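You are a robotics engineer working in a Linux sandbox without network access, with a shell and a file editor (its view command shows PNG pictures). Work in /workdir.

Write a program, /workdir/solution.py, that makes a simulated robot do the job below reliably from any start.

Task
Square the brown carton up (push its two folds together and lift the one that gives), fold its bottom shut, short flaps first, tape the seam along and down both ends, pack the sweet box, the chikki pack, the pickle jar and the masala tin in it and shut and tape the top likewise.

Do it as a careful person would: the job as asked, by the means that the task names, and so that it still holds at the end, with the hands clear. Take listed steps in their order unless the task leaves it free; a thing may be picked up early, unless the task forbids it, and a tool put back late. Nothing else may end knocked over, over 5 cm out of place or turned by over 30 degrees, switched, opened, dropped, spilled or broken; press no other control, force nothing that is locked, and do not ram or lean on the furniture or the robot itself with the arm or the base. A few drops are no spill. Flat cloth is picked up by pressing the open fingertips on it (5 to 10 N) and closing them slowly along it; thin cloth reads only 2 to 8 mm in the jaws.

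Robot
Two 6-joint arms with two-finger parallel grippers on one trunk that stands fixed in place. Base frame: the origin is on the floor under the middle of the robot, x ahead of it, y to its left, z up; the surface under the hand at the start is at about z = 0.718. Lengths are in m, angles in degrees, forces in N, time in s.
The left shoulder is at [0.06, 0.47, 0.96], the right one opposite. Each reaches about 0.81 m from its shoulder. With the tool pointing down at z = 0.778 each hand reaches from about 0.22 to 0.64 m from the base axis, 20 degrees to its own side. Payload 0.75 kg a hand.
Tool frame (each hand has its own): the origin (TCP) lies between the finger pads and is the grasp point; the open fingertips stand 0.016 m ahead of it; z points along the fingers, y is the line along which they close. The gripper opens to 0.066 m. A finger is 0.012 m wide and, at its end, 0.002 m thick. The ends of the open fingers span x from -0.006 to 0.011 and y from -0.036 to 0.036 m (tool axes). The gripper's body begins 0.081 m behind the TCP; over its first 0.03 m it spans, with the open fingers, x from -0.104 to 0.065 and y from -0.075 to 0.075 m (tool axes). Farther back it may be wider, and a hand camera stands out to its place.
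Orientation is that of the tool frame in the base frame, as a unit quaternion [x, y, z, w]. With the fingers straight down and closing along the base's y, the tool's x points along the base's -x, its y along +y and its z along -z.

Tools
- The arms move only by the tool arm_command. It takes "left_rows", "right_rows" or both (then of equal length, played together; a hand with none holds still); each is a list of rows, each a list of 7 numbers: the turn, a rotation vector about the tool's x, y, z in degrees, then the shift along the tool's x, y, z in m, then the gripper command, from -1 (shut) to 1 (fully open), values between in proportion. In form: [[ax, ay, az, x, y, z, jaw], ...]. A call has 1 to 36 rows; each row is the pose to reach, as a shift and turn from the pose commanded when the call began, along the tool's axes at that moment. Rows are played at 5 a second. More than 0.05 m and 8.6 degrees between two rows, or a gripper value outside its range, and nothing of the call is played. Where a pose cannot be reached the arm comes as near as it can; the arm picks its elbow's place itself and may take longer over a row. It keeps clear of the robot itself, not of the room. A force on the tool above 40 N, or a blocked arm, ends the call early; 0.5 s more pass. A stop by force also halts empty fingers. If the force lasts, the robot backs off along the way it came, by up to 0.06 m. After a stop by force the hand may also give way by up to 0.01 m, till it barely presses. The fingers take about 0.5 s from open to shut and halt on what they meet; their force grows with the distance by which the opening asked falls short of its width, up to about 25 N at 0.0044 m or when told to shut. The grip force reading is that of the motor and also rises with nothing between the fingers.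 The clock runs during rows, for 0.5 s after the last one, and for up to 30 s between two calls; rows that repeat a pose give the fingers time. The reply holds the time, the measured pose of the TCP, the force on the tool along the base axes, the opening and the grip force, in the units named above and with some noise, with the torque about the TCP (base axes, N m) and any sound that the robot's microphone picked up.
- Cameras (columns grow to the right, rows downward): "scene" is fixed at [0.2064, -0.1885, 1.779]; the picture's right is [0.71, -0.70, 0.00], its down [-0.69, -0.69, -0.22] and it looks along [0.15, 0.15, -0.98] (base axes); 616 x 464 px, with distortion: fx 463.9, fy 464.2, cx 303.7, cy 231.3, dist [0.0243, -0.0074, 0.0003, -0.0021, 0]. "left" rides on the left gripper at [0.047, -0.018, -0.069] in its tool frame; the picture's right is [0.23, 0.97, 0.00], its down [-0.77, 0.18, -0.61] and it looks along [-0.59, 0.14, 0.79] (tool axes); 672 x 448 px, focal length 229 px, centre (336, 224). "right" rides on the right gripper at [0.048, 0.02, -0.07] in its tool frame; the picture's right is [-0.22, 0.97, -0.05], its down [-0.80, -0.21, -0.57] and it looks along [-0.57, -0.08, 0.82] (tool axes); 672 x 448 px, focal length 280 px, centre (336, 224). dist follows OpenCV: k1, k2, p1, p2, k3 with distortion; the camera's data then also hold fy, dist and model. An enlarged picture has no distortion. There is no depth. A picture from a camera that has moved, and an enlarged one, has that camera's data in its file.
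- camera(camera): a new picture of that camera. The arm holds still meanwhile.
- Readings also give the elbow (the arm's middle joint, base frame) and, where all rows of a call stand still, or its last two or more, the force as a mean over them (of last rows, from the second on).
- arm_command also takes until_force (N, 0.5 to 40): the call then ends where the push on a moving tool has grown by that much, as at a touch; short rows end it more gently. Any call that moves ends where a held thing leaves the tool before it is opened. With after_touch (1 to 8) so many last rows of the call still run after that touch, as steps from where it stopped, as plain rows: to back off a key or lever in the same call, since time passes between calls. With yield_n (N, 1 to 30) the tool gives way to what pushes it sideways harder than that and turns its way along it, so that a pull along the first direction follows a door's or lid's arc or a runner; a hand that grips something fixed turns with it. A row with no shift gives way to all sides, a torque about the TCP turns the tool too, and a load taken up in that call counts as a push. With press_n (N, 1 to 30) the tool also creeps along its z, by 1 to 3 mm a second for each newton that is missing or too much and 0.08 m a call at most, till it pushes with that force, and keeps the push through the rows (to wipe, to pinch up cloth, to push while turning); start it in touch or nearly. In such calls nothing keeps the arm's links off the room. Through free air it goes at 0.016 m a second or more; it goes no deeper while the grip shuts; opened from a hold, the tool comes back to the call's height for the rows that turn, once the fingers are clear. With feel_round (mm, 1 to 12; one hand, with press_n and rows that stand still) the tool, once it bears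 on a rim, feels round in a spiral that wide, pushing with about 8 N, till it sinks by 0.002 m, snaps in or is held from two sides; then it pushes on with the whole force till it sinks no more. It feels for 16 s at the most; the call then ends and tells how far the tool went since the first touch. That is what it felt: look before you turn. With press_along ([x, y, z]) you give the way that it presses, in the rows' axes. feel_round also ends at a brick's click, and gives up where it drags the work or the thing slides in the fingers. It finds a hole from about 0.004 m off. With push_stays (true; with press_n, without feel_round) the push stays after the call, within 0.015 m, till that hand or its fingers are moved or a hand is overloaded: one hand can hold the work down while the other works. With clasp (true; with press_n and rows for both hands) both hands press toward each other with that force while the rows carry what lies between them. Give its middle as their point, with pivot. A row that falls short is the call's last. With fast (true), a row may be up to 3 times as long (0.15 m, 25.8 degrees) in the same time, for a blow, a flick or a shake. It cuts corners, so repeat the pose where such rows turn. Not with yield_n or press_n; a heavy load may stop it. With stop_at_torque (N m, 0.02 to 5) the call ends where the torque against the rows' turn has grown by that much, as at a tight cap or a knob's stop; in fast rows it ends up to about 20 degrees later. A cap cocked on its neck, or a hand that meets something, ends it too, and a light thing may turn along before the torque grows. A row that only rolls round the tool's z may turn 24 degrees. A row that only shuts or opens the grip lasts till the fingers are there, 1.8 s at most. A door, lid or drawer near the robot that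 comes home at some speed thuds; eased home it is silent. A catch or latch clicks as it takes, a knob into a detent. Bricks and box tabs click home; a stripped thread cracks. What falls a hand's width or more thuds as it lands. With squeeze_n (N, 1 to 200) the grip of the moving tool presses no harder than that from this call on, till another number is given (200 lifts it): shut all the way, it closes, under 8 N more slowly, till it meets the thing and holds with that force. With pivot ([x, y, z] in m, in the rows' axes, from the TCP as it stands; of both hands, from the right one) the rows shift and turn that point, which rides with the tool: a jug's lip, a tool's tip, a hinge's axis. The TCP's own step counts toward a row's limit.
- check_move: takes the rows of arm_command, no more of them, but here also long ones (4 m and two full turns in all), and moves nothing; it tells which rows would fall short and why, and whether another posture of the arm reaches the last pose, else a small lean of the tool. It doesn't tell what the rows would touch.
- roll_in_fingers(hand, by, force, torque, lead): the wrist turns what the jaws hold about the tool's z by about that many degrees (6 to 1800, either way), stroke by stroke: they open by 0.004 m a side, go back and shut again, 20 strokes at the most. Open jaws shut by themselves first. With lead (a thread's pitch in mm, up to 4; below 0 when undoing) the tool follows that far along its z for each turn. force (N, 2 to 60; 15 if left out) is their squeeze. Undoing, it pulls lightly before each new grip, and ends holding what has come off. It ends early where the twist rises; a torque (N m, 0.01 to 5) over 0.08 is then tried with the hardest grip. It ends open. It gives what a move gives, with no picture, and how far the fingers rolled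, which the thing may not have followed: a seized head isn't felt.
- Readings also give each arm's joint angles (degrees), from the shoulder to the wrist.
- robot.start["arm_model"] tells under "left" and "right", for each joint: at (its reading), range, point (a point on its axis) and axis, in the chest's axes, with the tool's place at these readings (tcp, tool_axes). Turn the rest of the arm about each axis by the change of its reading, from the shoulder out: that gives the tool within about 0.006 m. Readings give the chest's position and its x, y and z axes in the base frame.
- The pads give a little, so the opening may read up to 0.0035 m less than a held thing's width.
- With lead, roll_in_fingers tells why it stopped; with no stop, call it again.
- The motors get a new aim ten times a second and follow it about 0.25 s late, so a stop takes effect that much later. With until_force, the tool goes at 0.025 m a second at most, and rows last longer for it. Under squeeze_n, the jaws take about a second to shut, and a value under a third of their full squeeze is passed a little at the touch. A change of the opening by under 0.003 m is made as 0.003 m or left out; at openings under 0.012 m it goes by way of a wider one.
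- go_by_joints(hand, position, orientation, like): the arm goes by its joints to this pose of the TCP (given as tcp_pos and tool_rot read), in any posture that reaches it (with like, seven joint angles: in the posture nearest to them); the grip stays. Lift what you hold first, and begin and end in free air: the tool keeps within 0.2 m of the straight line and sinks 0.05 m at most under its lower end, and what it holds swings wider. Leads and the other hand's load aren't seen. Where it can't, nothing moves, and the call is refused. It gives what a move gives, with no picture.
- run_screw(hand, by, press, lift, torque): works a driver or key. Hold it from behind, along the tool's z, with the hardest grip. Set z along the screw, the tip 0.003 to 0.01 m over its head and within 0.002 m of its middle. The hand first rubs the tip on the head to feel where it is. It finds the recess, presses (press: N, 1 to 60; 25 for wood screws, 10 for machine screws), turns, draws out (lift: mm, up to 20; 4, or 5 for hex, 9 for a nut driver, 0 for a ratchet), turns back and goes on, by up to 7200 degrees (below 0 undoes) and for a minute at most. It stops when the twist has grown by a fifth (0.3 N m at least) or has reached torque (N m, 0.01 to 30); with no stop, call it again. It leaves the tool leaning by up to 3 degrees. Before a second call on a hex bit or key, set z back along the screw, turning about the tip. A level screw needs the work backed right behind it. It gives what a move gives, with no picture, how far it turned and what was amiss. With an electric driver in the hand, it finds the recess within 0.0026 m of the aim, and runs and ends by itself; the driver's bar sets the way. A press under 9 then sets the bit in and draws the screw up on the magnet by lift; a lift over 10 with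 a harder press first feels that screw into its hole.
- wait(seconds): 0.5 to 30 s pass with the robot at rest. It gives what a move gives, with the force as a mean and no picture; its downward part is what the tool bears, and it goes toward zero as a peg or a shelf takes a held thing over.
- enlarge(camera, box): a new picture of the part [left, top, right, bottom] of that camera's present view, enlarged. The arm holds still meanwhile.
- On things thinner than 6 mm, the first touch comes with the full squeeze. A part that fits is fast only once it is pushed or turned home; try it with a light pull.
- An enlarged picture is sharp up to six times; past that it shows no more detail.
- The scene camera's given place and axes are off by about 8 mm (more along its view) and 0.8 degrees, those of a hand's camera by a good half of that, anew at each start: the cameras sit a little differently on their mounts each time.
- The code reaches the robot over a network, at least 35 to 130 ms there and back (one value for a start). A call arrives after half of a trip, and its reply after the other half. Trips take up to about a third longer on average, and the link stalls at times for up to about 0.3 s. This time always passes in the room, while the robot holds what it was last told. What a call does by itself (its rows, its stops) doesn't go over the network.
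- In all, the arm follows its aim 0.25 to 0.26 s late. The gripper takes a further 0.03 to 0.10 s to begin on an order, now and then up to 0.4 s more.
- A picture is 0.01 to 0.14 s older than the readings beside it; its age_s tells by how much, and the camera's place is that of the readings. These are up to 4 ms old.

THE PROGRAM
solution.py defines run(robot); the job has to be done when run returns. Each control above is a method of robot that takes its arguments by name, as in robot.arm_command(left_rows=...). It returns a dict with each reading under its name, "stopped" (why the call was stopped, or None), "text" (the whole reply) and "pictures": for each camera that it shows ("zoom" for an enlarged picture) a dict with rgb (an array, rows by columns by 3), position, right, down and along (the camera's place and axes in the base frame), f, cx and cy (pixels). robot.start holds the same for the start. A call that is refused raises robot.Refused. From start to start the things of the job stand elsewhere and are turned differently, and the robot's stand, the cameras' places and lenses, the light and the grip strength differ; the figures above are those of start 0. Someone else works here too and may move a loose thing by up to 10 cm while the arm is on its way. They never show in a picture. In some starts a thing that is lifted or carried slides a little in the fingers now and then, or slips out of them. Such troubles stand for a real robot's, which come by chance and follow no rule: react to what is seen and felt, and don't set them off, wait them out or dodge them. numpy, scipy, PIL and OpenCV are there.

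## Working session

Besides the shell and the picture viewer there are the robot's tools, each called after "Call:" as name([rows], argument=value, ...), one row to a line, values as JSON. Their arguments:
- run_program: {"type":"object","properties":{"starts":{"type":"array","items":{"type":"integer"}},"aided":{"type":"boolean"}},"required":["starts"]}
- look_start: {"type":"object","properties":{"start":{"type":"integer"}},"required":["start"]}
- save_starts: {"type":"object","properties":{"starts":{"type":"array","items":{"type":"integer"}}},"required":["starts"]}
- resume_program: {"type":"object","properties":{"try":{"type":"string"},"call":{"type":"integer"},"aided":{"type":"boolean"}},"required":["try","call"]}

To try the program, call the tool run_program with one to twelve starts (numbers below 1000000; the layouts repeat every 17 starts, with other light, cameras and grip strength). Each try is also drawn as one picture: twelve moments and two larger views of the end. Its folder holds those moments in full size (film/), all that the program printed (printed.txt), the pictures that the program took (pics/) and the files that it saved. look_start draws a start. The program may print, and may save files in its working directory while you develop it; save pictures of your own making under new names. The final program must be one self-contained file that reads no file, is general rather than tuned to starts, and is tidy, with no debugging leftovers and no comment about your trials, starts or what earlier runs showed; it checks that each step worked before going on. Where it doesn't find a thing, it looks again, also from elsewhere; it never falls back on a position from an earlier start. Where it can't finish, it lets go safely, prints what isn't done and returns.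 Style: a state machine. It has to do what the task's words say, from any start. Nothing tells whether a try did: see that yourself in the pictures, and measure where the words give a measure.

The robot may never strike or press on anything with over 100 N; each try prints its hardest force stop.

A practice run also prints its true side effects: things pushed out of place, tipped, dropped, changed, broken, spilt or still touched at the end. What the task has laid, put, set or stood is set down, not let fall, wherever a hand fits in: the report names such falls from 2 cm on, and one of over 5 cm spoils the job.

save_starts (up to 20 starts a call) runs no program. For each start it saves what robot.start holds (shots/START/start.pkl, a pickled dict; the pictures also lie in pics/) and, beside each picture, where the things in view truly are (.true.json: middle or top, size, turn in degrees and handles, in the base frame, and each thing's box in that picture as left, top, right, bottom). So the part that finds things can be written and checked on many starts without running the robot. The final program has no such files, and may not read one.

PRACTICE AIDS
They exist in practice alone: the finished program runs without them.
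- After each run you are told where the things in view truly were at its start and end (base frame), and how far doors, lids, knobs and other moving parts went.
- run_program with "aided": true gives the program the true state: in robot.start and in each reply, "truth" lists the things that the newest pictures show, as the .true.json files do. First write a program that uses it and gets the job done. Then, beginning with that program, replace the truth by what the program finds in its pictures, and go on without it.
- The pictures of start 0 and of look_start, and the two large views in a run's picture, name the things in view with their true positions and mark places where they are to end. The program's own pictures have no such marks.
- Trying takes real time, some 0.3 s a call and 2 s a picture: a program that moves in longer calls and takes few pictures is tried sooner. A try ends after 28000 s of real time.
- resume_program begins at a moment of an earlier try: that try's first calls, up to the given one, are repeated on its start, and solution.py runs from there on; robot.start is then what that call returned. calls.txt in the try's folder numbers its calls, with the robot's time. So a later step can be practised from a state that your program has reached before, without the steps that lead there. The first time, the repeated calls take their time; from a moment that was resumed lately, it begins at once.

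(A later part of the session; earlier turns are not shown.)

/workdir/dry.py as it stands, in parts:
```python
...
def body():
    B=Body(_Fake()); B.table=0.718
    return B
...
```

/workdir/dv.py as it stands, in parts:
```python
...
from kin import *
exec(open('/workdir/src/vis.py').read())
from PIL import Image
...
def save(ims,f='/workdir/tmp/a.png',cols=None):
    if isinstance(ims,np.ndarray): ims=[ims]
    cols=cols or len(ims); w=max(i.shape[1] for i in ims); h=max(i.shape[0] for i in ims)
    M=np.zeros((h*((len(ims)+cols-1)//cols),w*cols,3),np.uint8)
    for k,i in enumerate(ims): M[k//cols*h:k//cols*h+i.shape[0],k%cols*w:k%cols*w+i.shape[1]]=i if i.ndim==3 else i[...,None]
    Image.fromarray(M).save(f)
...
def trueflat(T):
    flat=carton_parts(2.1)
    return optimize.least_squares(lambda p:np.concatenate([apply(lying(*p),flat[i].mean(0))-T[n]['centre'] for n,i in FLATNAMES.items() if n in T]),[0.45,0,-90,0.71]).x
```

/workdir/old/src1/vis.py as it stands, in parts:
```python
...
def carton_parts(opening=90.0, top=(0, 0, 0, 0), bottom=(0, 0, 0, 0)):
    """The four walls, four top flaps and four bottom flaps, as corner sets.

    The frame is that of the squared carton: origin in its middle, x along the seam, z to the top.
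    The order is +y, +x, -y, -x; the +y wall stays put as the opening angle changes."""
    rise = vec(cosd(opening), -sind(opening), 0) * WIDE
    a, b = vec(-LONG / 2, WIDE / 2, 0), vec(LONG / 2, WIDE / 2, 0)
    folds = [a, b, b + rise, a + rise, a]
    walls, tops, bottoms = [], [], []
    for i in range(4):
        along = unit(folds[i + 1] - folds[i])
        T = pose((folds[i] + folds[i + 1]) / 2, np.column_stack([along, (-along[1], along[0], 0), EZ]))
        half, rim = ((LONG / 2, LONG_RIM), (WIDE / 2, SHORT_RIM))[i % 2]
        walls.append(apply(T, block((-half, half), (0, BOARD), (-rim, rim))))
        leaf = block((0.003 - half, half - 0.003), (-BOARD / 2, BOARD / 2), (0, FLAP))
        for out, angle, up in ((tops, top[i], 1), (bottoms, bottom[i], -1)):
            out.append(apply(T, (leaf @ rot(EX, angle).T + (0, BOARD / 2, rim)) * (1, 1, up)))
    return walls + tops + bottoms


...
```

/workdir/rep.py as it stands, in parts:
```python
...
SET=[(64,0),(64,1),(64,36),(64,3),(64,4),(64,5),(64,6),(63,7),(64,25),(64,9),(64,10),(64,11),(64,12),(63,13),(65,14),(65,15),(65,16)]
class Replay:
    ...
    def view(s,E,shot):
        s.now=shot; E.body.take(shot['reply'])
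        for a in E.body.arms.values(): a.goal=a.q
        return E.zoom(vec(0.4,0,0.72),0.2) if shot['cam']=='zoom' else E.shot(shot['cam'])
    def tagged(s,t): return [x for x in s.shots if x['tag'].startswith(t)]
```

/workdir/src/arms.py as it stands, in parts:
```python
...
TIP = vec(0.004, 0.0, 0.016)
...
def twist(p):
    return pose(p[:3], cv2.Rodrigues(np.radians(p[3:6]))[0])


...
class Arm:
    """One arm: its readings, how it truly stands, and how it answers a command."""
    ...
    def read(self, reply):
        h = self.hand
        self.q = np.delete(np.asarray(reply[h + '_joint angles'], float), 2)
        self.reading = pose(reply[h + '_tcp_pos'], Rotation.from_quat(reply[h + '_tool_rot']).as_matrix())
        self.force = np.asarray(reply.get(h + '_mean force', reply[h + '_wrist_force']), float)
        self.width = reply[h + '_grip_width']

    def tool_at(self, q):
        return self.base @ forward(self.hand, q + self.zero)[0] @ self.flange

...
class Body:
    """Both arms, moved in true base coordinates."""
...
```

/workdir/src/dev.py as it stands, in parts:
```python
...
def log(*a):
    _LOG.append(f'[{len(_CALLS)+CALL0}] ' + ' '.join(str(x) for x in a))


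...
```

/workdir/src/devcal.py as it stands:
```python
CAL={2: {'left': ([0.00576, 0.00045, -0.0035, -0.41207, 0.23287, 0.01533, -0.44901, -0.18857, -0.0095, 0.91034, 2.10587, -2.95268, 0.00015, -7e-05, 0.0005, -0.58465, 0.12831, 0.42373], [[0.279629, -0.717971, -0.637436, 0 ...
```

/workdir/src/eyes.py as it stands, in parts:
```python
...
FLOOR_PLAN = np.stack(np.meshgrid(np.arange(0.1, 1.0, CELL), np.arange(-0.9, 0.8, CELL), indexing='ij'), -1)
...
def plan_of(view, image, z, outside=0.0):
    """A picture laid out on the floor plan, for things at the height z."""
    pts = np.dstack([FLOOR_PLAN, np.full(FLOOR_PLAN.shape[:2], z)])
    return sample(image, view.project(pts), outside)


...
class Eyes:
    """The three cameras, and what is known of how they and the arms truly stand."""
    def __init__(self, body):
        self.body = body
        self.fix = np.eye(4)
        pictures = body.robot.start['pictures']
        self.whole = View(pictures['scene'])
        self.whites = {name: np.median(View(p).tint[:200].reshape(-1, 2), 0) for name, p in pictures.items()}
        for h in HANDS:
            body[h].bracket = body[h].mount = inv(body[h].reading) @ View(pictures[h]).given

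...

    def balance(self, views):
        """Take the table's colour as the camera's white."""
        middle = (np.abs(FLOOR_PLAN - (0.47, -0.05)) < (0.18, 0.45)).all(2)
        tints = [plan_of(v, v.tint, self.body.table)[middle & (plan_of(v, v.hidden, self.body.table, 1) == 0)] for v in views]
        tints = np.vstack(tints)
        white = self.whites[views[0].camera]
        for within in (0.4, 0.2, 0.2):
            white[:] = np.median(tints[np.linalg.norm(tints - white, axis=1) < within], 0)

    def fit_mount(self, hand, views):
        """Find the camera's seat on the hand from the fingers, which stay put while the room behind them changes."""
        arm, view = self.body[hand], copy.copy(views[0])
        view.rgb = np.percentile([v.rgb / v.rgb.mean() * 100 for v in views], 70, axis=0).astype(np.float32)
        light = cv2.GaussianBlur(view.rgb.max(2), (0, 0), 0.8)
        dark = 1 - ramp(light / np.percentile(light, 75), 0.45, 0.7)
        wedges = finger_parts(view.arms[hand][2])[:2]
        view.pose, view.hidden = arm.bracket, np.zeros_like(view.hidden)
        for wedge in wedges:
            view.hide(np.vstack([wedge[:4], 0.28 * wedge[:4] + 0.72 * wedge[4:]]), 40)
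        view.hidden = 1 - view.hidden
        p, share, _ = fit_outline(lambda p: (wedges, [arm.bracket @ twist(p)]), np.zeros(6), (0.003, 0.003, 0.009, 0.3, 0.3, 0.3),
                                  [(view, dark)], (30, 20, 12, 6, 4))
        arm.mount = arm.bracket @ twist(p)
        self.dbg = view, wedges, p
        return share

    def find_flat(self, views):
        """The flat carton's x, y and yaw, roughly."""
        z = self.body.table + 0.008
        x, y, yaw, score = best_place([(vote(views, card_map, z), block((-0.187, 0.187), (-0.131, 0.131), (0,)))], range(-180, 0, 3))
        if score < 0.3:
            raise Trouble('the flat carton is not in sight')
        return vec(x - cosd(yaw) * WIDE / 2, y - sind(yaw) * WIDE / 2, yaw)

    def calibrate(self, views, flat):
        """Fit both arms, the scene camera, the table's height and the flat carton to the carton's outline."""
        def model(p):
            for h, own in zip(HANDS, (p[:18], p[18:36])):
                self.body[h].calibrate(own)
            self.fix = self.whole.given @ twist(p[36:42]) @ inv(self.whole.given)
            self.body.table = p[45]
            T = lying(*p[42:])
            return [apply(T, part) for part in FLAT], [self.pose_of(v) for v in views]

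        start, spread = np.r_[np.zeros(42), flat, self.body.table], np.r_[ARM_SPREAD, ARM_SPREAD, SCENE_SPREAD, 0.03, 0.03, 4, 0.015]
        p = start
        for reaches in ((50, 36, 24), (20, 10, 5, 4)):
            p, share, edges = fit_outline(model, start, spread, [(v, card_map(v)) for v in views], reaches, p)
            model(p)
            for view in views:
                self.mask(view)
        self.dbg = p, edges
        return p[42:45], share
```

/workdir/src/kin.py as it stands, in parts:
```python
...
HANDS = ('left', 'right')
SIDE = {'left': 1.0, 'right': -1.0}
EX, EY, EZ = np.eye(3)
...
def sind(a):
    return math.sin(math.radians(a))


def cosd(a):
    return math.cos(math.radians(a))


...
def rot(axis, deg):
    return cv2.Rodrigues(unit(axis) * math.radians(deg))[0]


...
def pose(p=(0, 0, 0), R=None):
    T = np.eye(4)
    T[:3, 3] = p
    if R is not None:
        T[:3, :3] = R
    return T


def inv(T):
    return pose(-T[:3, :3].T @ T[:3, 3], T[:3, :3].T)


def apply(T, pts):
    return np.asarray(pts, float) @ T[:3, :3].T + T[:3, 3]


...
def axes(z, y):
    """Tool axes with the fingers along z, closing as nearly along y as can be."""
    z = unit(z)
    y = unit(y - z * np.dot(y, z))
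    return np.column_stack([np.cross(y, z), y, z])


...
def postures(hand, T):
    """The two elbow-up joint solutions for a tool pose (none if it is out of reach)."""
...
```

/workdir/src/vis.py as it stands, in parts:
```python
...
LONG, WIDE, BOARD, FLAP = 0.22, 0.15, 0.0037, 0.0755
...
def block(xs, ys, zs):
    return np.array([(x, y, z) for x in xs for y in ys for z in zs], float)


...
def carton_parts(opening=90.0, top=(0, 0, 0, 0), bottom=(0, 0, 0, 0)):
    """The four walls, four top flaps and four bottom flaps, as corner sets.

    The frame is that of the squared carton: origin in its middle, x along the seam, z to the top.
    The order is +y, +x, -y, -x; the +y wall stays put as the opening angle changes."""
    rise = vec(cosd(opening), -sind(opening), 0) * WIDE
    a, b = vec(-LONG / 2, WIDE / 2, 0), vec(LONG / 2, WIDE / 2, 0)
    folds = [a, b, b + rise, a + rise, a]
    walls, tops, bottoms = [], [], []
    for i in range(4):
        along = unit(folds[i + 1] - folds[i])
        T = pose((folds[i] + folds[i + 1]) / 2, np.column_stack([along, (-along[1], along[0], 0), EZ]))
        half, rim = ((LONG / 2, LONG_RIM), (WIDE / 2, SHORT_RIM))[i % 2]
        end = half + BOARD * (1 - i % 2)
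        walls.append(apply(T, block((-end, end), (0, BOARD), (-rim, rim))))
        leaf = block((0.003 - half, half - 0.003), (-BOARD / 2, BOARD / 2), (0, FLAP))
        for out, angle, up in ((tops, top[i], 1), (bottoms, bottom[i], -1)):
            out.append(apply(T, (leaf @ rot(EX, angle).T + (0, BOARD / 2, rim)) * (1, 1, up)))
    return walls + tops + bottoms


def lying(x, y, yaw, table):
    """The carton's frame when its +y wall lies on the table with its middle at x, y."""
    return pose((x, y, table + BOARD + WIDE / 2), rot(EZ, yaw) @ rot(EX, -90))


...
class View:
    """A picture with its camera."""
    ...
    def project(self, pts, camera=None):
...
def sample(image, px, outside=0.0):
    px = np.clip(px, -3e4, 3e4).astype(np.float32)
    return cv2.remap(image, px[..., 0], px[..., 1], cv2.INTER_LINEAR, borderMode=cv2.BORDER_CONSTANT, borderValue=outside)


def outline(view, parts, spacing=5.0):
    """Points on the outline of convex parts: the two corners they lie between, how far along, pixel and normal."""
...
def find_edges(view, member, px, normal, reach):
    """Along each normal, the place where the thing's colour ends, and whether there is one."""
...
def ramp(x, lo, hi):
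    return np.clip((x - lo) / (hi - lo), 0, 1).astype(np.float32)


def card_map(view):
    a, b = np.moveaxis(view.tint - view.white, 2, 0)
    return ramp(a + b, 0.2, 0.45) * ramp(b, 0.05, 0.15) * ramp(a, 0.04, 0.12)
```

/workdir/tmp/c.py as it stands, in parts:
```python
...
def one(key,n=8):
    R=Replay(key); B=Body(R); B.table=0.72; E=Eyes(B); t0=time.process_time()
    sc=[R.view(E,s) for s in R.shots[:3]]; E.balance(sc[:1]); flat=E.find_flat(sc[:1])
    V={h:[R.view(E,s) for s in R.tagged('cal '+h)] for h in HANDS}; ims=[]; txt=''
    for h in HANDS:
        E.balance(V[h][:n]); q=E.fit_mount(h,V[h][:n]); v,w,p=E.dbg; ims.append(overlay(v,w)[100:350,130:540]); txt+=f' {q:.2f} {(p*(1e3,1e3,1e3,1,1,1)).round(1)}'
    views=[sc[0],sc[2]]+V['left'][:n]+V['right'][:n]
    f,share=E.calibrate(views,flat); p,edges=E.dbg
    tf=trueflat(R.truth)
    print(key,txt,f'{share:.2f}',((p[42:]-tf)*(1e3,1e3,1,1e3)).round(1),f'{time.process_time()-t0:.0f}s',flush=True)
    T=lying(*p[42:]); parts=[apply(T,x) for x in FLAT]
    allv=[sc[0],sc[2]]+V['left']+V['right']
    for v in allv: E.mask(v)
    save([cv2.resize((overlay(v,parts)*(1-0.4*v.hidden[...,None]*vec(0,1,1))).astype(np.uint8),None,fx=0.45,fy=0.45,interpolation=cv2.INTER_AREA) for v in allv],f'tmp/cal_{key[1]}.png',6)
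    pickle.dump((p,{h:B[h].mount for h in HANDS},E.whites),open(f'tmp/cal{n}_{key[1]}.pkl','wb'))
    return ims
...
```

View /workdir/tmp/a.png

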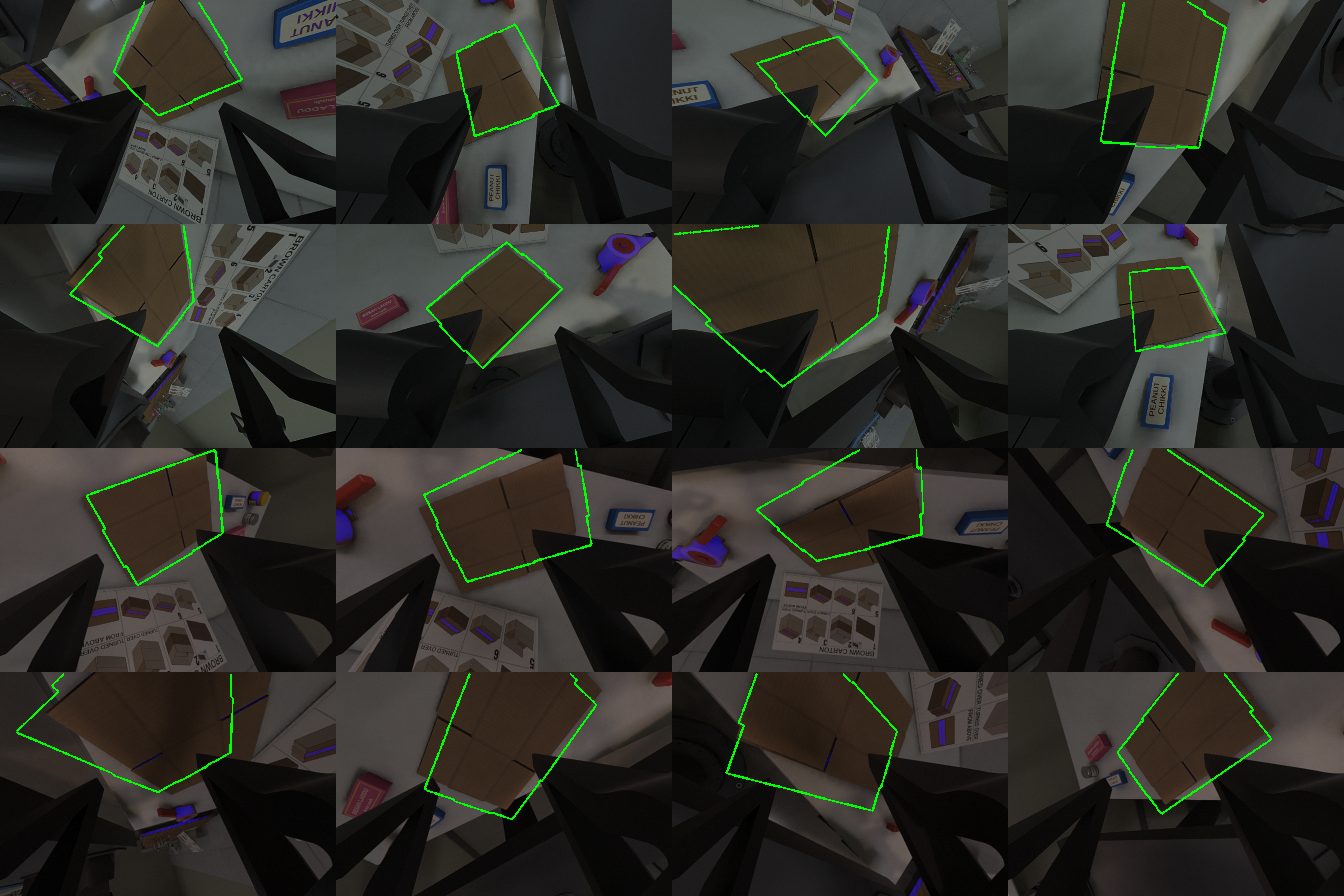

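```bash
cd /workdir && python3 - <<'EOF'
s=open('/workdir/src/eyes.py').read()
a=s.index("    def balance("); b=s.index("    def fit_mount(")
s=s[:a]+'''    def balance(self, views, flat=None):
        """Take the colour of the table round the flat carton as the camera's white."""
        bare = (np.abs(FLOOR_PLAN - (0.45, -0.1)) < (0.2, 0.5)).all(2)
        if flat is not None:
            own = (FLOOR_PLAN - flat[:2]) @ rot(EZ, flat[2])[:2, :2] - (WIDE / 2, 0)
            bare &= (np.abs(own) > (0.23, 0.17)).any(2)
        tints = [plan_of(v, v.tint, self.body.table)[bare & (plan_of(v, v.hidden, self.body.table, 1) == 0)] for v in views]
        self.whites[views[0].camera][:] = np.median(np.vstack(tints), 0)

'''+s[b:]
s=s.replace("{name: np.median(View(p).tint[:200].reshape(-1, 2), 0) for name, p in pictures.items()}","{name: np.zeros(2) for name in pictures}")
s=s.replace("((50, 36, 24), (20, 10, 5, 4))","((70, 45, 28), (20, 10, 5, 4))")
s=s.replace("view.rgb = np.percentile([v.rgb / v.rgb.mean() * 100 for v in views], 70, axis=0).astype(np.float32)","view.rgb = np.mean([v.rgb for v in views], 0)")
s=s.replace("dark = 1 - ramp(light / np.percentile(light, 75), 0.45, 0.7)","dark = -1.2 * np.log(light + 10)")
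open('/workdir/src/eyes.py','w').write(s)
s=open('/workdir/tmp/c.py').read()
s=s.replace("E.balance(V[h][:n])","E.balance(V[h][:n],flat)").replace("flat=E.find_flat(sc[:1])","flat=E.find_flat(sc[:1]); E.balance(sc[:1],flat)")
open('/workdir/tmp/c.py','w').write(s)
EOF
export OMP_NUM_THREADS=1 OPENBLAS_NUM_THREADS=1; time python3 tmp/c.py
```

```text
(64, 1)  0.99 [ 2.7  1.9  2.3 -0.6  0.1 -0.2] 1.00 [ 0.6 -5.5 -1.  -0.1  0.   0.5] 0.93 [2.4 1.  0.2 2.7] 4s
(64, 0)  0.96 [-6.7 -3.7 -1.  -0.3 -0.3 -0.3] 1.00 [ 0.8 -1.3  3.  -0.3  0.   0.7] 0.95 [-0.7  5.1  0.8  0.3] 4s
(64, 36)  0.66 [-0.6  4.6 -9.8 -0.4 -0.2 -0.4] 0.77 [-1.   6.5 -3.4 -0.6 -0.   0.1] 0.95 [-4.5  0.3  0.3  1.7] 4s
(64, 3)  0.79 [ -1.6   0.2 -10.3  -0.4  -0.1  -0.1] 0.96 [-0.3  3.7 -0.6 -0.5  0.2  0.4] 0.88 [-4.9  0.9  0.8  1.9] 4s
(64, 4)  1.00 [ 3.   0.8  8.4 -0.7  0.  -0.1] 0.81 [ 3.1  2.5 -5.4 -0.4  0.2  0.3] 0.91 [ 3.9 -0.1  0.2  2.2] 4s
(64, 5)  1.00 [ 1.   0.7  7.1 -0.  -0.  -0.6] 1.00 [ 3.  -1.2 -5.2 -0.3  0.2  0.4] 0.90 [-2.2  0.2 -0.1  1.9] 4s
(64, 6)  0.98 [ 2.6  2.8  6.5 -0.2 -0.1 -0.2] 1.00 [ 4.2 -3.6 -6.9 -0.1  0.1  0.2] 0.93 [-3.8 -4.8 -0.7  1.4] 4s
(63, 7)  0.89 [-2.3 -1.4 -8.3  0.  -0.2 -0.2] 1.00 [ 0.2  0.1 -0.4 -0.6  0.3 -0. ] 0.93 [-0.5 -1.4  0.   1. ] 4s
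(64, 25)  1.00 [-0.8  3.1  6.2 -0.7 -0.3  0.2] 1.00 [ 2.9  4.1  6.4 -0.4  0.2  0.3] 0.91 [ 2.9 -8.8 -0.5  2.3] 4s
(64, 9)  0.97 [-0.3  3.  -0.  -0.4 -0.3  0.1] 0.88 [ 4.9  4.9  1.3 -0.2  0.2  0.4] 0.96 [-2.4 -3.5 -0.3  1.1] 4s
(64, 10)  1.00 [ 3.2 -2.3  4.8 -0.2 -0.   0.2] 1.00 [-2.1 -4.8  1.3 -0.2 -0.1 -0. ] 0.88 [-5.8  2.9  0.4  0.1] 4s
(64, 11)  1.00 [ 3.  -2.6 -5.3 -0.3  0.  -0.4] 1.00 [ 7.1 -0.5  1.6 -0.3  0.4  0.2] 0.89 [-4.2 -0.9  0.   0.7] 4s
(64, 12)  1.00 [ 1.2  1.7  0.3 -0.2 -0.1 -0.7] 1.00 [-2.2 -1.9 -1.8 -0.1  0.1  0.5] 0.95 [-1.1  2.8  0.2 -1.4] 4s
(63, 13)  1.00 [-2.8  0.4  1.4 -0.2 -0.  -0.7] 0.95 [ 0.9  2.8 -3.7 -0.5  0.  -0.2] 0.89 [-0.2 -0.2 -0.6  0. ] 4s
(65, 14)  1.00 [ 0.1 -2.4 -4.9 -0.3 -0.1 -0. ] 0.96 [ 5.8 -2.1 -4.8  0.   0.2  0.2] 0.95 [2.  2.1 0.5 3.2] 4s
(65, 15)  0.77 [-7.8  2.3 -5.  -0.6 -0.3 -0.6] 1.00 [ 5.6  1.3  6.6 -0.2  0.2  0.1] 0.90 [-0.1 -5.4 -0.5  2.3] 4s
(65, 16)  0.68 [ -3.5   0.5 -13.8  -0.1  -0.2  -0.2] 1.00 [ 0.  -0.8  7.9 -0.6  0.1  0.3] 0.93 [4.4 1.7 0.6 3.5] 4s
real	0m48.284s
user	1m28.677s
sys	0m0.505s
```

```bash
cd /workdir && export OMP_NUM_THREADS=1 OPENBLAS_NUM_THREADS=1; cat > tmp/t.py <<'EOF'
import sys; sys.path.insert(0,'/workdir')
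from c import *
exec(open('/workdir/src/devcal.py').read())
def one13(k): one(k,13)
if not os.path.exists('tmp/cal13_16.pkl'):
    import io,contextlib
    with contextlib.redirect_stdout(io.StringIO()): Pool(2).map(one13,SET,1)
def lean(d,el): return axes(d*cosd(el)-EZ*sind(el),np.cross(EZ,d))
def cmp(h,pa,ca,pb,cb):
    s=SIDE[h]; out=[]
    for T in [pose((0.42,0.1*s,0.74),lean(-EY*s,85)),pose((0.4,0.08*s,0.8),axes(-EY*s,EZ*s)),pose((0.4,0.03*s,0.9),lean(-EY*s,25)@rot(EZ,180)),pose((0.5,0.45*s,0.75),lean(EX,85)),pose((0.6,0.05*s,0.95),lean(-EY*s,40)@rot(EZ,90))]:
        q=postures(h,T)[0]; A=Arm(h); A.calibrate(np.array(pa)); B=Arm(h); B.calibrate(np.array(pb))
        F=lambda c:pose((c[0],c[1],c[3]),rot(EZ,c[2]))
        out.append(((apply(F(cb)@inv(F(ca))@A.tool_at(q),TIP)-apply(B.tool_at(q),TIP))*1000))
    return np.array(out)
for s in (13,16):
    p=pickle.load(open(f'tmp/cal8_{s}.pkl','rb'))[0]
    for h,o in zip(HANDS,(p[:18],p[18:36])): print(s,h,*cmp(h,o,p[42:],CAL[s][h][0],CAL[s]['carton']).round(1))
for k in SET:
    p=pickle.load(open(f'tmp/cal8_{k[1]}.pkl','rb'))[0]; r=pickle.load(open(f'tmp/cal13_{k[1]}.pkl','rb'))[0]
    print(k[1],[np.linalg.norm(cmp(h,p[i:i+18],p[42:],r[i:i+18],r[42:]),axis=1).round(1) for h,i in zip(HANDS,(0,18))],p[6:12].round(1),p[15:18].round(1),p[33:36].round(1),(p[[14,32]]*1e3).round(1),(p[36:39]*1e3).round())
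EOF
python3 tmp/t.py | tail -21
```

```text
Traceback (most recent call last):
  File "/workdir/tmp/t.py", line 18, in <module>
    for h,o in zip(HANDS,(p[:18],p[18:36])): print(s,h,*cmp(h,o,p[42:],CAL[s][h][0],CAL[s]['carton']).round(1))
                                                        ~~~^^^^^^^^^^^^^^^^^^^^^^^^^^^^^^^^^^^^^^^^^^
  File "/workdir/tmp/t.py", line 12, in cmp
    q=postures(h,T)[0]; A=Arm(h); A.calibrate(np.array(pa)); B=Arm(h); B.calibrate(np.array(pb))
      ~~~~~~~~~~~~~^^^
IndexError: list index out of range
```

```bash
cd /workdir && export OMP_NUM_THREADS=1 OPENBLAS_NUM_THREADS=1; sed -i 's/pose((0.6,0.05\*s,0.95)/pose((0.52,0.05*s,0.92)/' tmp/t.py; python3 tmp/t.py | tail -21
```

```text
13 left [ 1.5 -2.7  2.1] [-1.3 -2.3  3.6] [-0.8 -2.   0.6] [ 0.3 -0.3  3. ] [-0.5 -3.3  2.7]
13 right [-0.1 -4.1 -0.5] [ 0.8 -4.6 -2.2] [ 0.4 -4.  -0. ] [ 1.4 -2.9 -0.9] [-0.8 -3.7 -0.4]
16 left [ 0.7  0.8 -0.6] [-1.3  2.2  0.3] [-0.7  2.8 -0.7] [ 2.2  3.  -2. ] [-1.1  2.1  0.4]
16 right [ 0.8 -1.3  0.1] [ 1.3 -1.5 -0.5] [ 1.1 -0.9  0.3] [-3.1 -1.5  0.1] [ 0.5 -2.4 -0.3]
0 [array([1.3, 0.9, 1.2, 4. , 1.5]), array([1.2, 1.2, 1.2, 1.4, 0.9])] [ 0.2  0.   0.1 -3.3  2.2  1.3] [-0.1  0.1 -0. ] [ 0.4  0.4 -0.1] [0.4 1. ] [  6. -13.  -2.]
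1 [array([2.3, 1.7, 1. , 2.7, 1.9]), array([0.9, 1. , 0.8, 1.4, 1. ])] [ 0.5 -0.2  0.1 -3.2 -0.6 -0.9] [ 0.2  0.4 -0. ] [ 0.5  0.7 -0. ] [-0.2 -0.4] [-8.  2.  4.]
36 [array([0.2, 0.3, 0.2, 1.3, 0.5]), array([0.4, 0.4, 0.3, 0.6, 0.4])] [-0.4 -0.1 -0.   0.9  2.  -3.3] [0.1 0.2 0.1] [ 0.3  0.3 -0. ] [-0.5  0.2] [ 14.  10. -10.]
3 [array([0.8, 1.2, 1.1, 1.9, 0.9]), array([2.6, 2.2, 2.5, 3.3, 2.7])] [-0.6 -0.5  0.4  1.4  2.4 -4.3] [-0.3  0.   0.1] [0.1 0.1 0.1] [-1.3 -1.1] [ 1. -3. -5.]
4 [array([1. , 0.8, 1.2, 1.7, 0.6]), array([0.3, 0.5, 0.5, 1. , 0.6])] [-0.   0.2 -0.2 -0.9  0.1  0.1] [-0.4  0.1  0. ] [0.5 0.3 0.1] [ 0.4 -0.2] [-10.  -4.   8.]
5 [array([1.1, 0.7, 0.9, 1.7, 0.6]), array([0.5, 0.8, 1.1, 1.1, 0.6])] [ 0.5 -0.1  0.3 -1.6 -0.7  2.4] [ 0.4  0.5 -0.1] [ 0.4  0.1 -0.1] [ 0.2 -0.5] [  4.  -0. -25.]
6 [array([2.2, 1.7, 2.3, 4. , 2.1]), array([1.6, 1.4, 1.3, 0.9, 1.9])] [ 0.  -0.2 -0.  -0.1  1.8 -0.5] [-0.3  0.2  0. ] [ 0.2  0.3 -0. ] [-0.  -0.2] [  4.  -4. -13.]
7 [array([1.1, 0.6, 0.6, 1.5, 0.6]), array([0.4, 0.8, 1.1, 0.8, 0.9])] [-0.8  0.  -0.6  2.7  1.8  0.1] [-0.1  0.3 -0. ] [ 0.1  0.1 -0. ] [-0.5  0.2] [  5.   0. -10.]
25 [array([5. , 3.3, 1.6, 7.5, 3.5]), array([0.9, 0.3, 0.7, 0.5, 0.7])] [ 0.   0.8 -0.1  0.9 -2.7  1. ] [ 0.   0.3 -0. ] [0.5 0.2 0.1] [-1.3 -0.6] [-3. -6.  8.]
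9 [array([0.3, 0.2, 0.4, 0.6, 0.3]), array([2.6, 2.1, 0.7, 1.2, 1.4])] [ 0.5 -0.2 -0.2 -1.   0.5 -2.9] [-0.2  0.3  0.1] [0.1 0.4 0.1] [ 0.5 -1.1] [-4.  1.  9.]
10 [array([0.5, 0.3, 0.2, 1.2, 0.2]), array([0.6, 0.5, 0.5, 0.9, 0.8])] [ 0.5  0.4  0.3 -1.9  0.2 -1.1] [0.3 0.1 0. ] [ 0.2  0.2 -0. ] [-0.9  0.8] [-1.  3.  5.]
11 [array([1.1, 1.5, 1.2, 3.1, 1.3]), array([0.6, 0.6, 0.4, 0.3, 0.4])] [-1.2 -0.3 -0.   5.3  1.1  2.4] [-0.1 -0.2 -0. ] [ 0.1 -0.1 -0. ] [1.  0.3] [ 2. -3.  8.]
12 [array([0.4, 0.3, 0.3, 1.2, 0.3]), array([0.4, 0.6, 0.6, 1.1, 1.2])] [-0.7  0.3  0.3  2.1  1.1  3. ] [ 0.   0.3 -0.1] [ 0.1  0.3 -0. ] [ 0.2 -1.2] [-2. -4. 17.]
13 [array([2. , 1.9, 1.6, 3.5, 1.6]), array([2.7, 2.4, 2.6, 2.2, 2.9])] [ 0.3  0.2 -0.4  0.8 -1.5  0.4] [ 0.1  0.4 -0. ] [0.4 0.5 0.1] [ 0.1 -0.9] [ 3. -5. 18.]
14 [array([0.3, 0.5, 0.8, 1.6, 0.4]), array([1.6, 1.6, 1.1, 1.7, 2.7])] [ 0.3 -0.1 -0.3 -1.9 -0.  -2.6] [-0.2 -0.1  0.1] [ 0.3  0.3 -0.1] [-0.1 -0.7] [ -1.  -2. -11.]
15 [array([1.4, 1.3, 0.6, 0.7, 1.1]), array([0.3, 0.6, 0.4, 0.8, 0.8])] [-0.2  0.2 -0.5  3.1 -1.9 -0.2] [-0.   0.2 -0. ] [ 0.5  0.5 -0. ] [-0.1 -0. ] [  7.   0. -14.]
16 [array([0.7, 0.8, 0.4, 0.6, 0.6]), array([0.2, 1.1, 1. , 0.3, 0.8])] [ 0.3  0.6 -0.2 -3.   0.4  3.4] [-0.3  0.3 -0.1] [ 0.2  0.4 -0. ] [ 0.2 -0.4] [-5.  5.  8.]
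```

```bash
cd /workdir && export OMP_NUM_THREADS=1 OPENBLAS_NUM_THREADS=1; cat >> rep.py <<'EOF'
def load(key,n=13):
    R=Replay(key); B=Body(R); E=Eyes(B)
    p,m,w=pickle.load(open(f'/workdir/tmp/cal{n}_{key[1]}.pkl','rb'))
    for h,o in zip(HANDS,(p[:18],p[18:36])): B[h].calibrate(o); B[h].mount=m[h]
    E.whites=w; E.fix=E.whole.given@twist(p[36:42])@inv(E.whole.given); B.table=p[45]
    F=lambda c:pose((c[0],c[1],c[3]),rot(EZ,c[2]))
    R.gauge=F(p[42:])@inv(F(trueflat(R.truth)))
    return R,B,E,p
def crop(v,parts,at,half=40,k=5,edges=None):
    c=v.project(at).round().astype(int); M=np.array([[k,0,-(c[0]-half)*k],[0,k,-(c[1]-half)*k]],float)
    im=np.clip(cv2.warpAffine(v.rgb,M,(2*half*k,)*2,flags=cv2.INTER_CUBIC),0,255).astype(np.uint8)
    for p in outline(v,parts,1.5)[2]: cv2.circle(im,((p-c+half)*k).round().astype(int),1,(0,255,0),-1)
    if edges is not None:
        for p in edges[2]: cv2.circle(im,((p-c+half)*k).round().astype(int),2,(255,0,255),-1)
    return im
EOF
cat > tmp/t2.py <<'EOF'
import sys; sys.path.insert(0,'/workdir')
from rep import *
R,B,E,p=load((64,12)); T=lying(*p[42:]); parts=[apply(T,x) for x in FLAT]; F=pose(p[[42,43,45]],rot(EZ,p[44])); ims=[]
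V=[R.view(E,s) for s in R.tagged('cal')]
for at in [(-0.11,-0.055,0),(-0.11,0.055,0),(0.26,-0.055,0.008),(0.26,0.055,0.008),(0.04,-0.13,0.005),(0.11,0.13,0.005),(0.26,-0.13,0.005),(-0.11,0.13,0)]:
    X=apply(F,at); ok=[v for v in V if sample(cv2.dilate(v.hidden,np.ones((41,41)),borderValue=1),v.project(X)[None,None],1)[0,0]==0]
    ok.sort(key=lambda v:np.linalg.norm(v.pose[:3,3]-X))
    for v in ok[:3]:
        e=outline(v,parts); px,g,_=find_edges(v,card_map(v),e[2],e[3],4)
        ims.append(crop(v,parts,X,30,5,(0,0,px[g])))
save(ims,cols=6)
EOF
python3 tmp/t2.py
```

```text
(no output)
```

View /workdir/tmp/a.png

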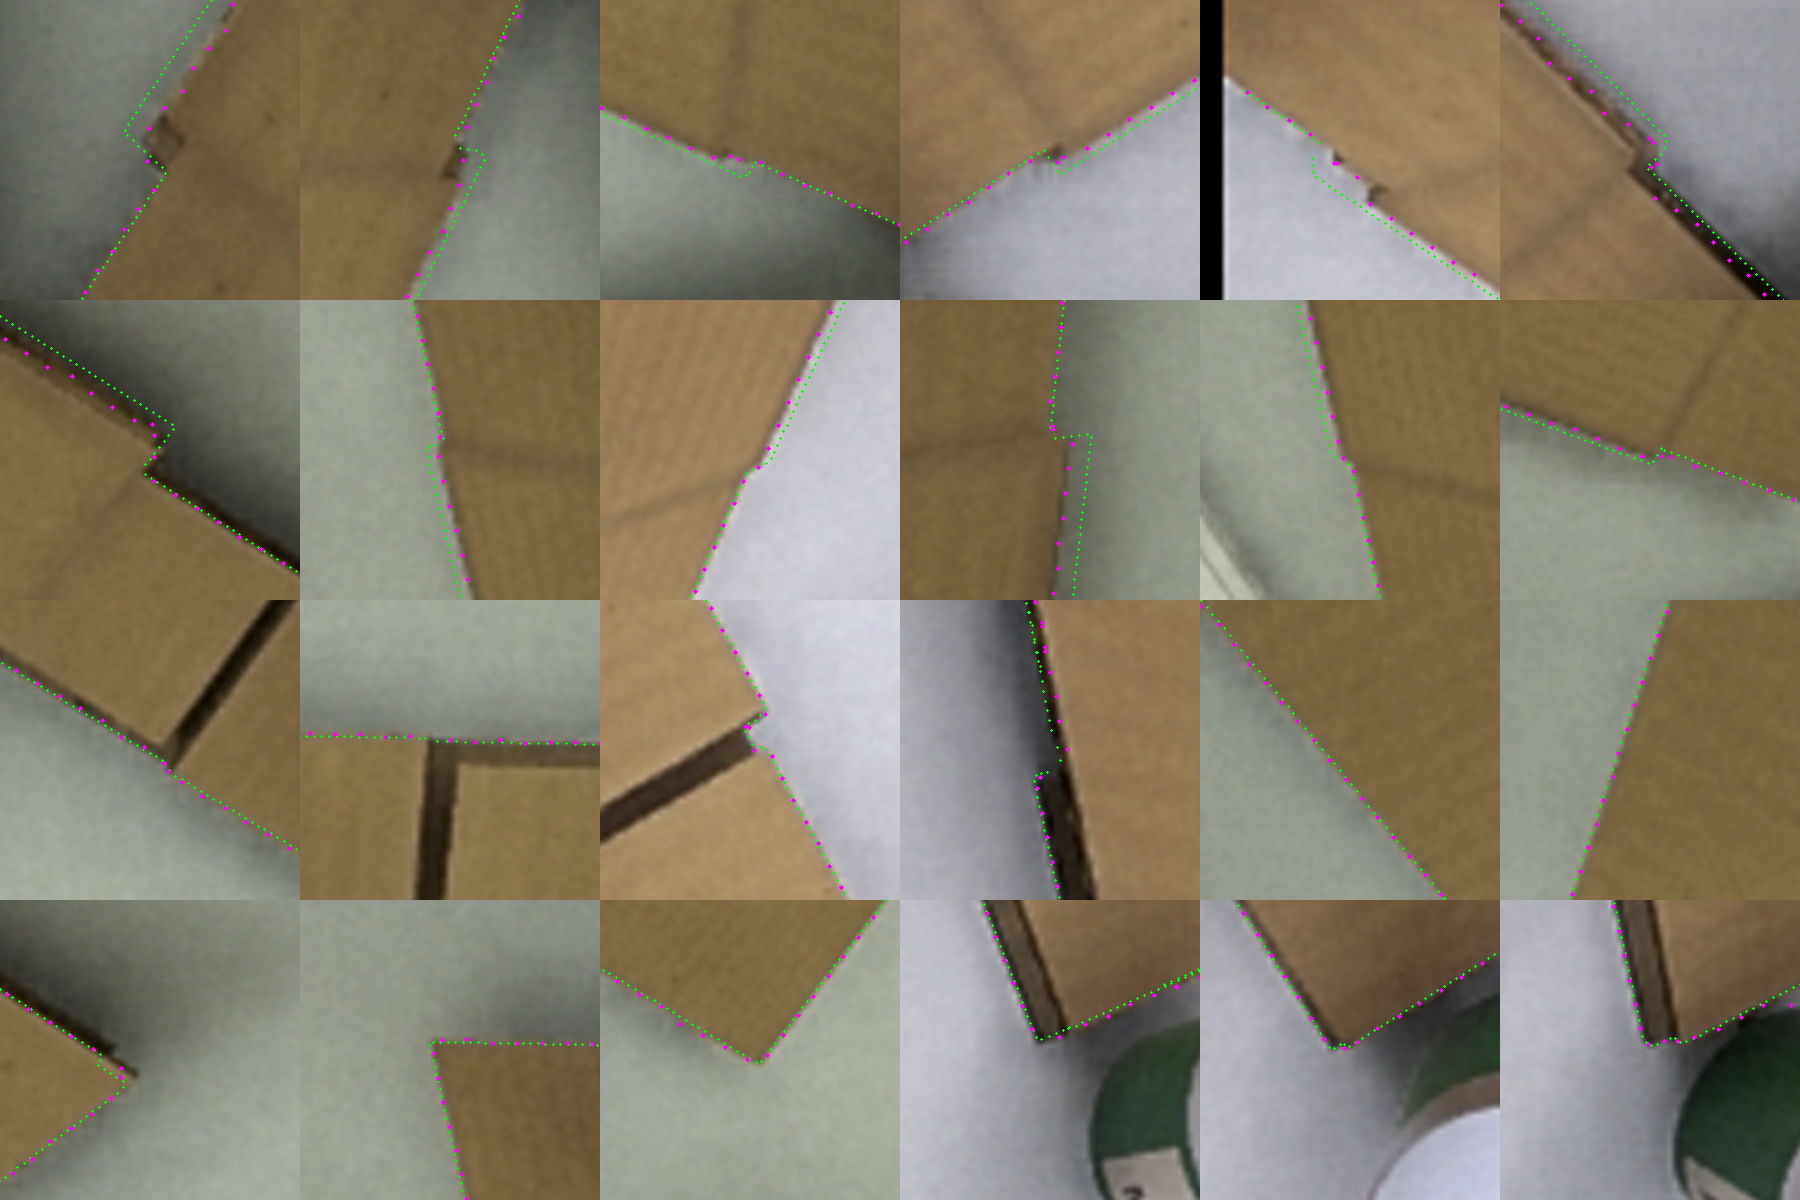

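```bash
cd /workdir && export OMP_NUM_THREADS=1 OPENBLAS_NUM_THREADS=1; python3 - <<'EOF'
s=open('/workdir/src/vis.py').read()
s=s.replace("""        end = half + BOARD * (1 - i % 2)
        walls.append(apply(T, block((-end, end), (0, BOARD), (-rim, rim))))""","""        walls.append(apply(T, block((-half, half), (0, BOARD), (-rim, rim))))""")
open('/workdir/src/vis.py','w').write(s)
EOF
rm tmp/cal13_*.pkl; python3 tmp/c.py | cut -c1-8,80-; python3 tmp/t.py | tail -21 | cut -c1-100
cat > tmp/t2.py <<'EOF'
import sys; sys.path.insert(0,'/workdir')
from rep import *
S={}
for key in SET:
    R,B,E,p=load(key); T=lying(*p[42:]); parts=[apply(T,x) for x in FLAT]; F=pose(p[[42,43,45]],rot(EZ,p[44])); C=np.vstack(parts)
    for s in R.tagged('cal'):
        v=R.view(E,s); ends,t,px,n=outline(v,parts)
        if not len(px): continue
        e,g,_=find_edges(v,card_map(v),px,n,4); X=C[ends[:,0]]*(1-t)+C[ends[:,1]]*t; O=apply(inv(F),X)
        for i in np.nonzero(g)[0]:
            o=O[i]; d=EY*np.sign(o[1]) if abs(o[1])>0.126 else EX*np.sign(o[0]-0.075)
            k=(v.project(X[i]+F[:3,:3]@d*0.001)-px[i])@n[i]
            facing=(F[:3,:3]@d)@(v.pose[:3,3]-X[i])>0
            if k>0.4: S.setdefault((int(ends[i,0]//8),tuple(d.astype(int).tolist()[:2]),bool(facing)),[]).append((e[i]-px[i])@n[i]/k)
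for k in sorted(S):
    if len(S[k])>100: print(k,len(S[k]),np.percentile(S[k],[25,50,75]).round(2))
EOF
python3 tmp/t2.py
```

```text
(64, 1) .5] 0.98 [2.9 2.7 0.  2.3] 4s
(64, 0) .7] 0.99 [-0.9  6.5  0.8  0.1] 4s
(64, 36)0.1] 0.97 [-4.1  1.1  0.3  1.6] 4s
(64, 3) 0.2  0.4] 0.91 [-5.3  0.9  0.6  2.2] 4s
(64, 5) .4] 0.95 [-2.1  1.7 -0.1  0.4] 4s
(64, 4) .3] 0.98 [2.9 1.2 0.1 1.5] 4s
(64, 6) .2] 0.97 [-4.3 -2.7 -0.6  1.4] 4s
(63, 7) . ] 0.98 [-1.5 -1.6 -0.   1.5] 4s
(64, 25)0.3] 0.97 [ 3.8 -7.9 -0.5  1.6] 4s
(64, 9) .4] 0.99 [-3.  -1.4 -0.4  1.2] 4s
(64, 11)0.2] 0.93 [-4.4 -0.8 -0.  -0.1] 4s
(64, 10)0. ] 0.95 [-4.8  2.2  0.2  0.2] 4s
(64, 12)0.5] 0.98 [-1.5  3.9  0.3 -1.7] 4s
(63, 13)0.2] 0.98 [ 0.3 -1.4 -0.5 -0.3] 4s
(65, 14)0.2] 0.98 [2.  3.7 0.2 1.7] 4s
(65, 15)0.1] 0.94 [ 0.2 -4.6 -0.5  0.1] 4s
(65, 16) 0.1  0.3] 0.98 [4.2 3.1 0.6 2.7] 4s
13 left [ 1.4 -2.2  2. ] [-1.5 -2.   3.5] [-0.7 -1.7  0.6] [0.3 0.2 3. ] [-0.5 -2.9  2.5]
13 right [-0.6 -1.5  0. ] [-0.3 -2.2 -1.3] [ 0.2 -2.2 -0.3] [ 1.3 -0.8  0.1] [-0.4 -1.3  0.3]
16 left [ 0.6 -0.3 -0.1] [-1.4  0.4  1.3] [-1.   0.7 -0.3] [ 1.5  1.9 -0.4] [-1.3  0.1  0.9]
16 right [ 1.1 -0.9 -0.4] [ 1.3 -0.7 -0. ] [ 0.2 -0.1  0. ] [-2.2 -1.2 -0. ] [-0.  -1.5 -0.6]
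0 [array([0.8, 0.8, 0.9, 2.7, 0.8]), array([1.4, 1. , 0.8, 1.4, 0.7])] [ 0.2  0.1  0.1 -3.3  2.2  1.
1 [array([2. , 1.5, 0.7, 1.9, 1.8]), array([0.6, 0.7, 0.6, 1.3, 1. ])] [ 0.5  0.2 -0.  -3.2 -0.6 -1.
36 [array([0.3, 0.4, 0.6, 0.3, 0.4]), array([0. , 0.4, 0.4, 0.3, 0.2])] [-0.3 -0.1  0.   1.   2.  -3
3 [array([0.9, 0.6, 0.6, 1.3, 0.6]), array([0.8, 0.6, 0.9, 1. , 0.7])] [-0.5 -0.2  0.2  1.4  2.3 -4.
4 [array([0.6, 0.3, 0.5, 1. , 0.5]), array([0.2, 0.5, 0.6, 0.5, 0.8])] [ 0.   0.3 -0.3 -0.9  0.1  0.
5 [array([0.3, 0.1, 0.4, 0.4, 0.3]), array([0.5, 0.8, 1.1, 1.3, 1. ])] [ 0.4  0.2  0.3 -1.5 -0.7  2.
6 [array([5.4, 2.5, 2.8, 6.7, 3.2]), array([0.6, 0.5, 0.5, 0.2, 0.6])] [ 0.  -0.2  0.2 -0.1  1.9 -0.
7 [array([0.4, 0.4, 0.3, 0.4, 0.3]), array([0.3, 0.3, 0.3, 0.3, 0.5])] [-0.7 -0.1 -0.5  2.7  1.9  0.
25 [array([3.2, 1.6, 1.5, 5. , 1.5]), array([0.8, 1.2, 1.3, 0.8, 1.1])] [ 0.1  0.8 -0.   0.9 -2.7  1
9 [array([1.2, 0.8, 0.3, 1.8, 0.6]), array([2.1, 1.7, 1. , 1.1, 1.8])] [ 0.4 -0.1 -0.2 -1.   0.6 -2.
10 [array([0.4, 0.5, 0.1, 1.1, 0.5]), array([0.5, 0.5, 0.4, 0.7, 0.5])] [ 0.6  0.2  0.5 -1.9  0.2 -1
11 [array([0.8, 1.3, 1.1, 3.5, 0.9]), array([0.3, 0.4, 0.5, 0.5, 0.5])] [-1.1 -0.  -0.1  5.3  1.1  2
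12 [array([0.4, 0.4, 0.3, 0.9, 0.3]), array([0.4, 0.4, 0.6, 0.8, 1. ])] [-0.7  0.4  0.2  2.1  1.1  3
13 [array([1.8, 1.9, 1.4, 3.1, 1.5]), array([0.8, 1.1, 1.7, 1.4, 1.3])] [ 0.3  0.3 -0.5  0.8 -1.5  0
14 [array([0.4, 0.7, 0.5, 0.8, 0.6]), array([2.1, 2. , 2.6, 1.6, 3.5])] [ 0.3 -0.2 -0.2 -1.8 -0.1 -2
15 [array([0.5, 0.7, 0.4, 1. , 0.8]), array([0.5, 0.6, 0.7, 1.2, 1.5])] [-0.2  0.6 -0.6  3.1 -1.9 -0
16 [array([0.7, 0.7, 0.6, 0.8, 0.8]), array([0.4, 0.4, 0.5, 0.4, 0.4])] [ 0.3  0.6 -0.2 -3.   0.4  3
(0, (-1, 0), False) 335 [0.72 1.09 1.33]
(0, (-1, 0), True) 1598 [0.07 0.46 0.84]
(1, (1, 0), True) 519 [-0.25  0.36  0.93]
(2, (1, 0), False) 2496 [-0.16  0.22  0.55]
(2, (1, 0), True) 172 [0.81 1.08 1.4 ]
(3, (-1, 0), False) 2796 [-0.07  0.22  0.58]
(3, (-1, 0), True) 175 [0.61 1.   1.3 ]
(4, (-1, 0), True) 985 [-1.45 -0.93 -0.48]
(4, (0, 1), False) 3337 [-0.47 -0.01  0.31]
(4, (0, 1), True) 660 [-1.02 -0.08  0.11]
(5, (1, 0), True) 309 [-1.37 -0.7  -0.28]
(6, (0, 1), False) 7173 [-0.17  0.11  0.46]
(6, (0, 1), True) 328 [-0.1   0.04  0.23]
(6, (1, 0), False) 1350 [-0.51 -0.21  0.16]
(7, (-1, 0), False) 1668 [-0.55 -0.3   0.  ]
(7, (0, 1), False) 2995 [-0.31 -0.    0.28]
(8, (-1, 0), False) 124 [-0.21  0.03  0.38]
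(8, (-1, 0), True) 930 [-1.25 -0.71 -0.19]
(8, (0, -1), False) 3789 [-0.52 -0.    0.31]
(8, (0, -1), True) 3096 [-0.58 -0.03  0.25]
(9, (0, -1), True) 253 [-1.75 -1.11 -0.58]
(9, (1, 0), True) 330 [-1.26 -0.79 -0.1 ]
(10, (0, -1), False) 5948 [-0.17  0.08  0.37]
(10, (0, -1), True) 1574 [-0.3   0.18  0.54]
(10, (1, 0), False) 1482 [-0.53 -0.22  0.09]
(11, (-1, 0), False) 1819 [-0.56 -0.27  0.02]
(11, (0, -1), False) 1533 [-0.27  0.06  0.45]
```

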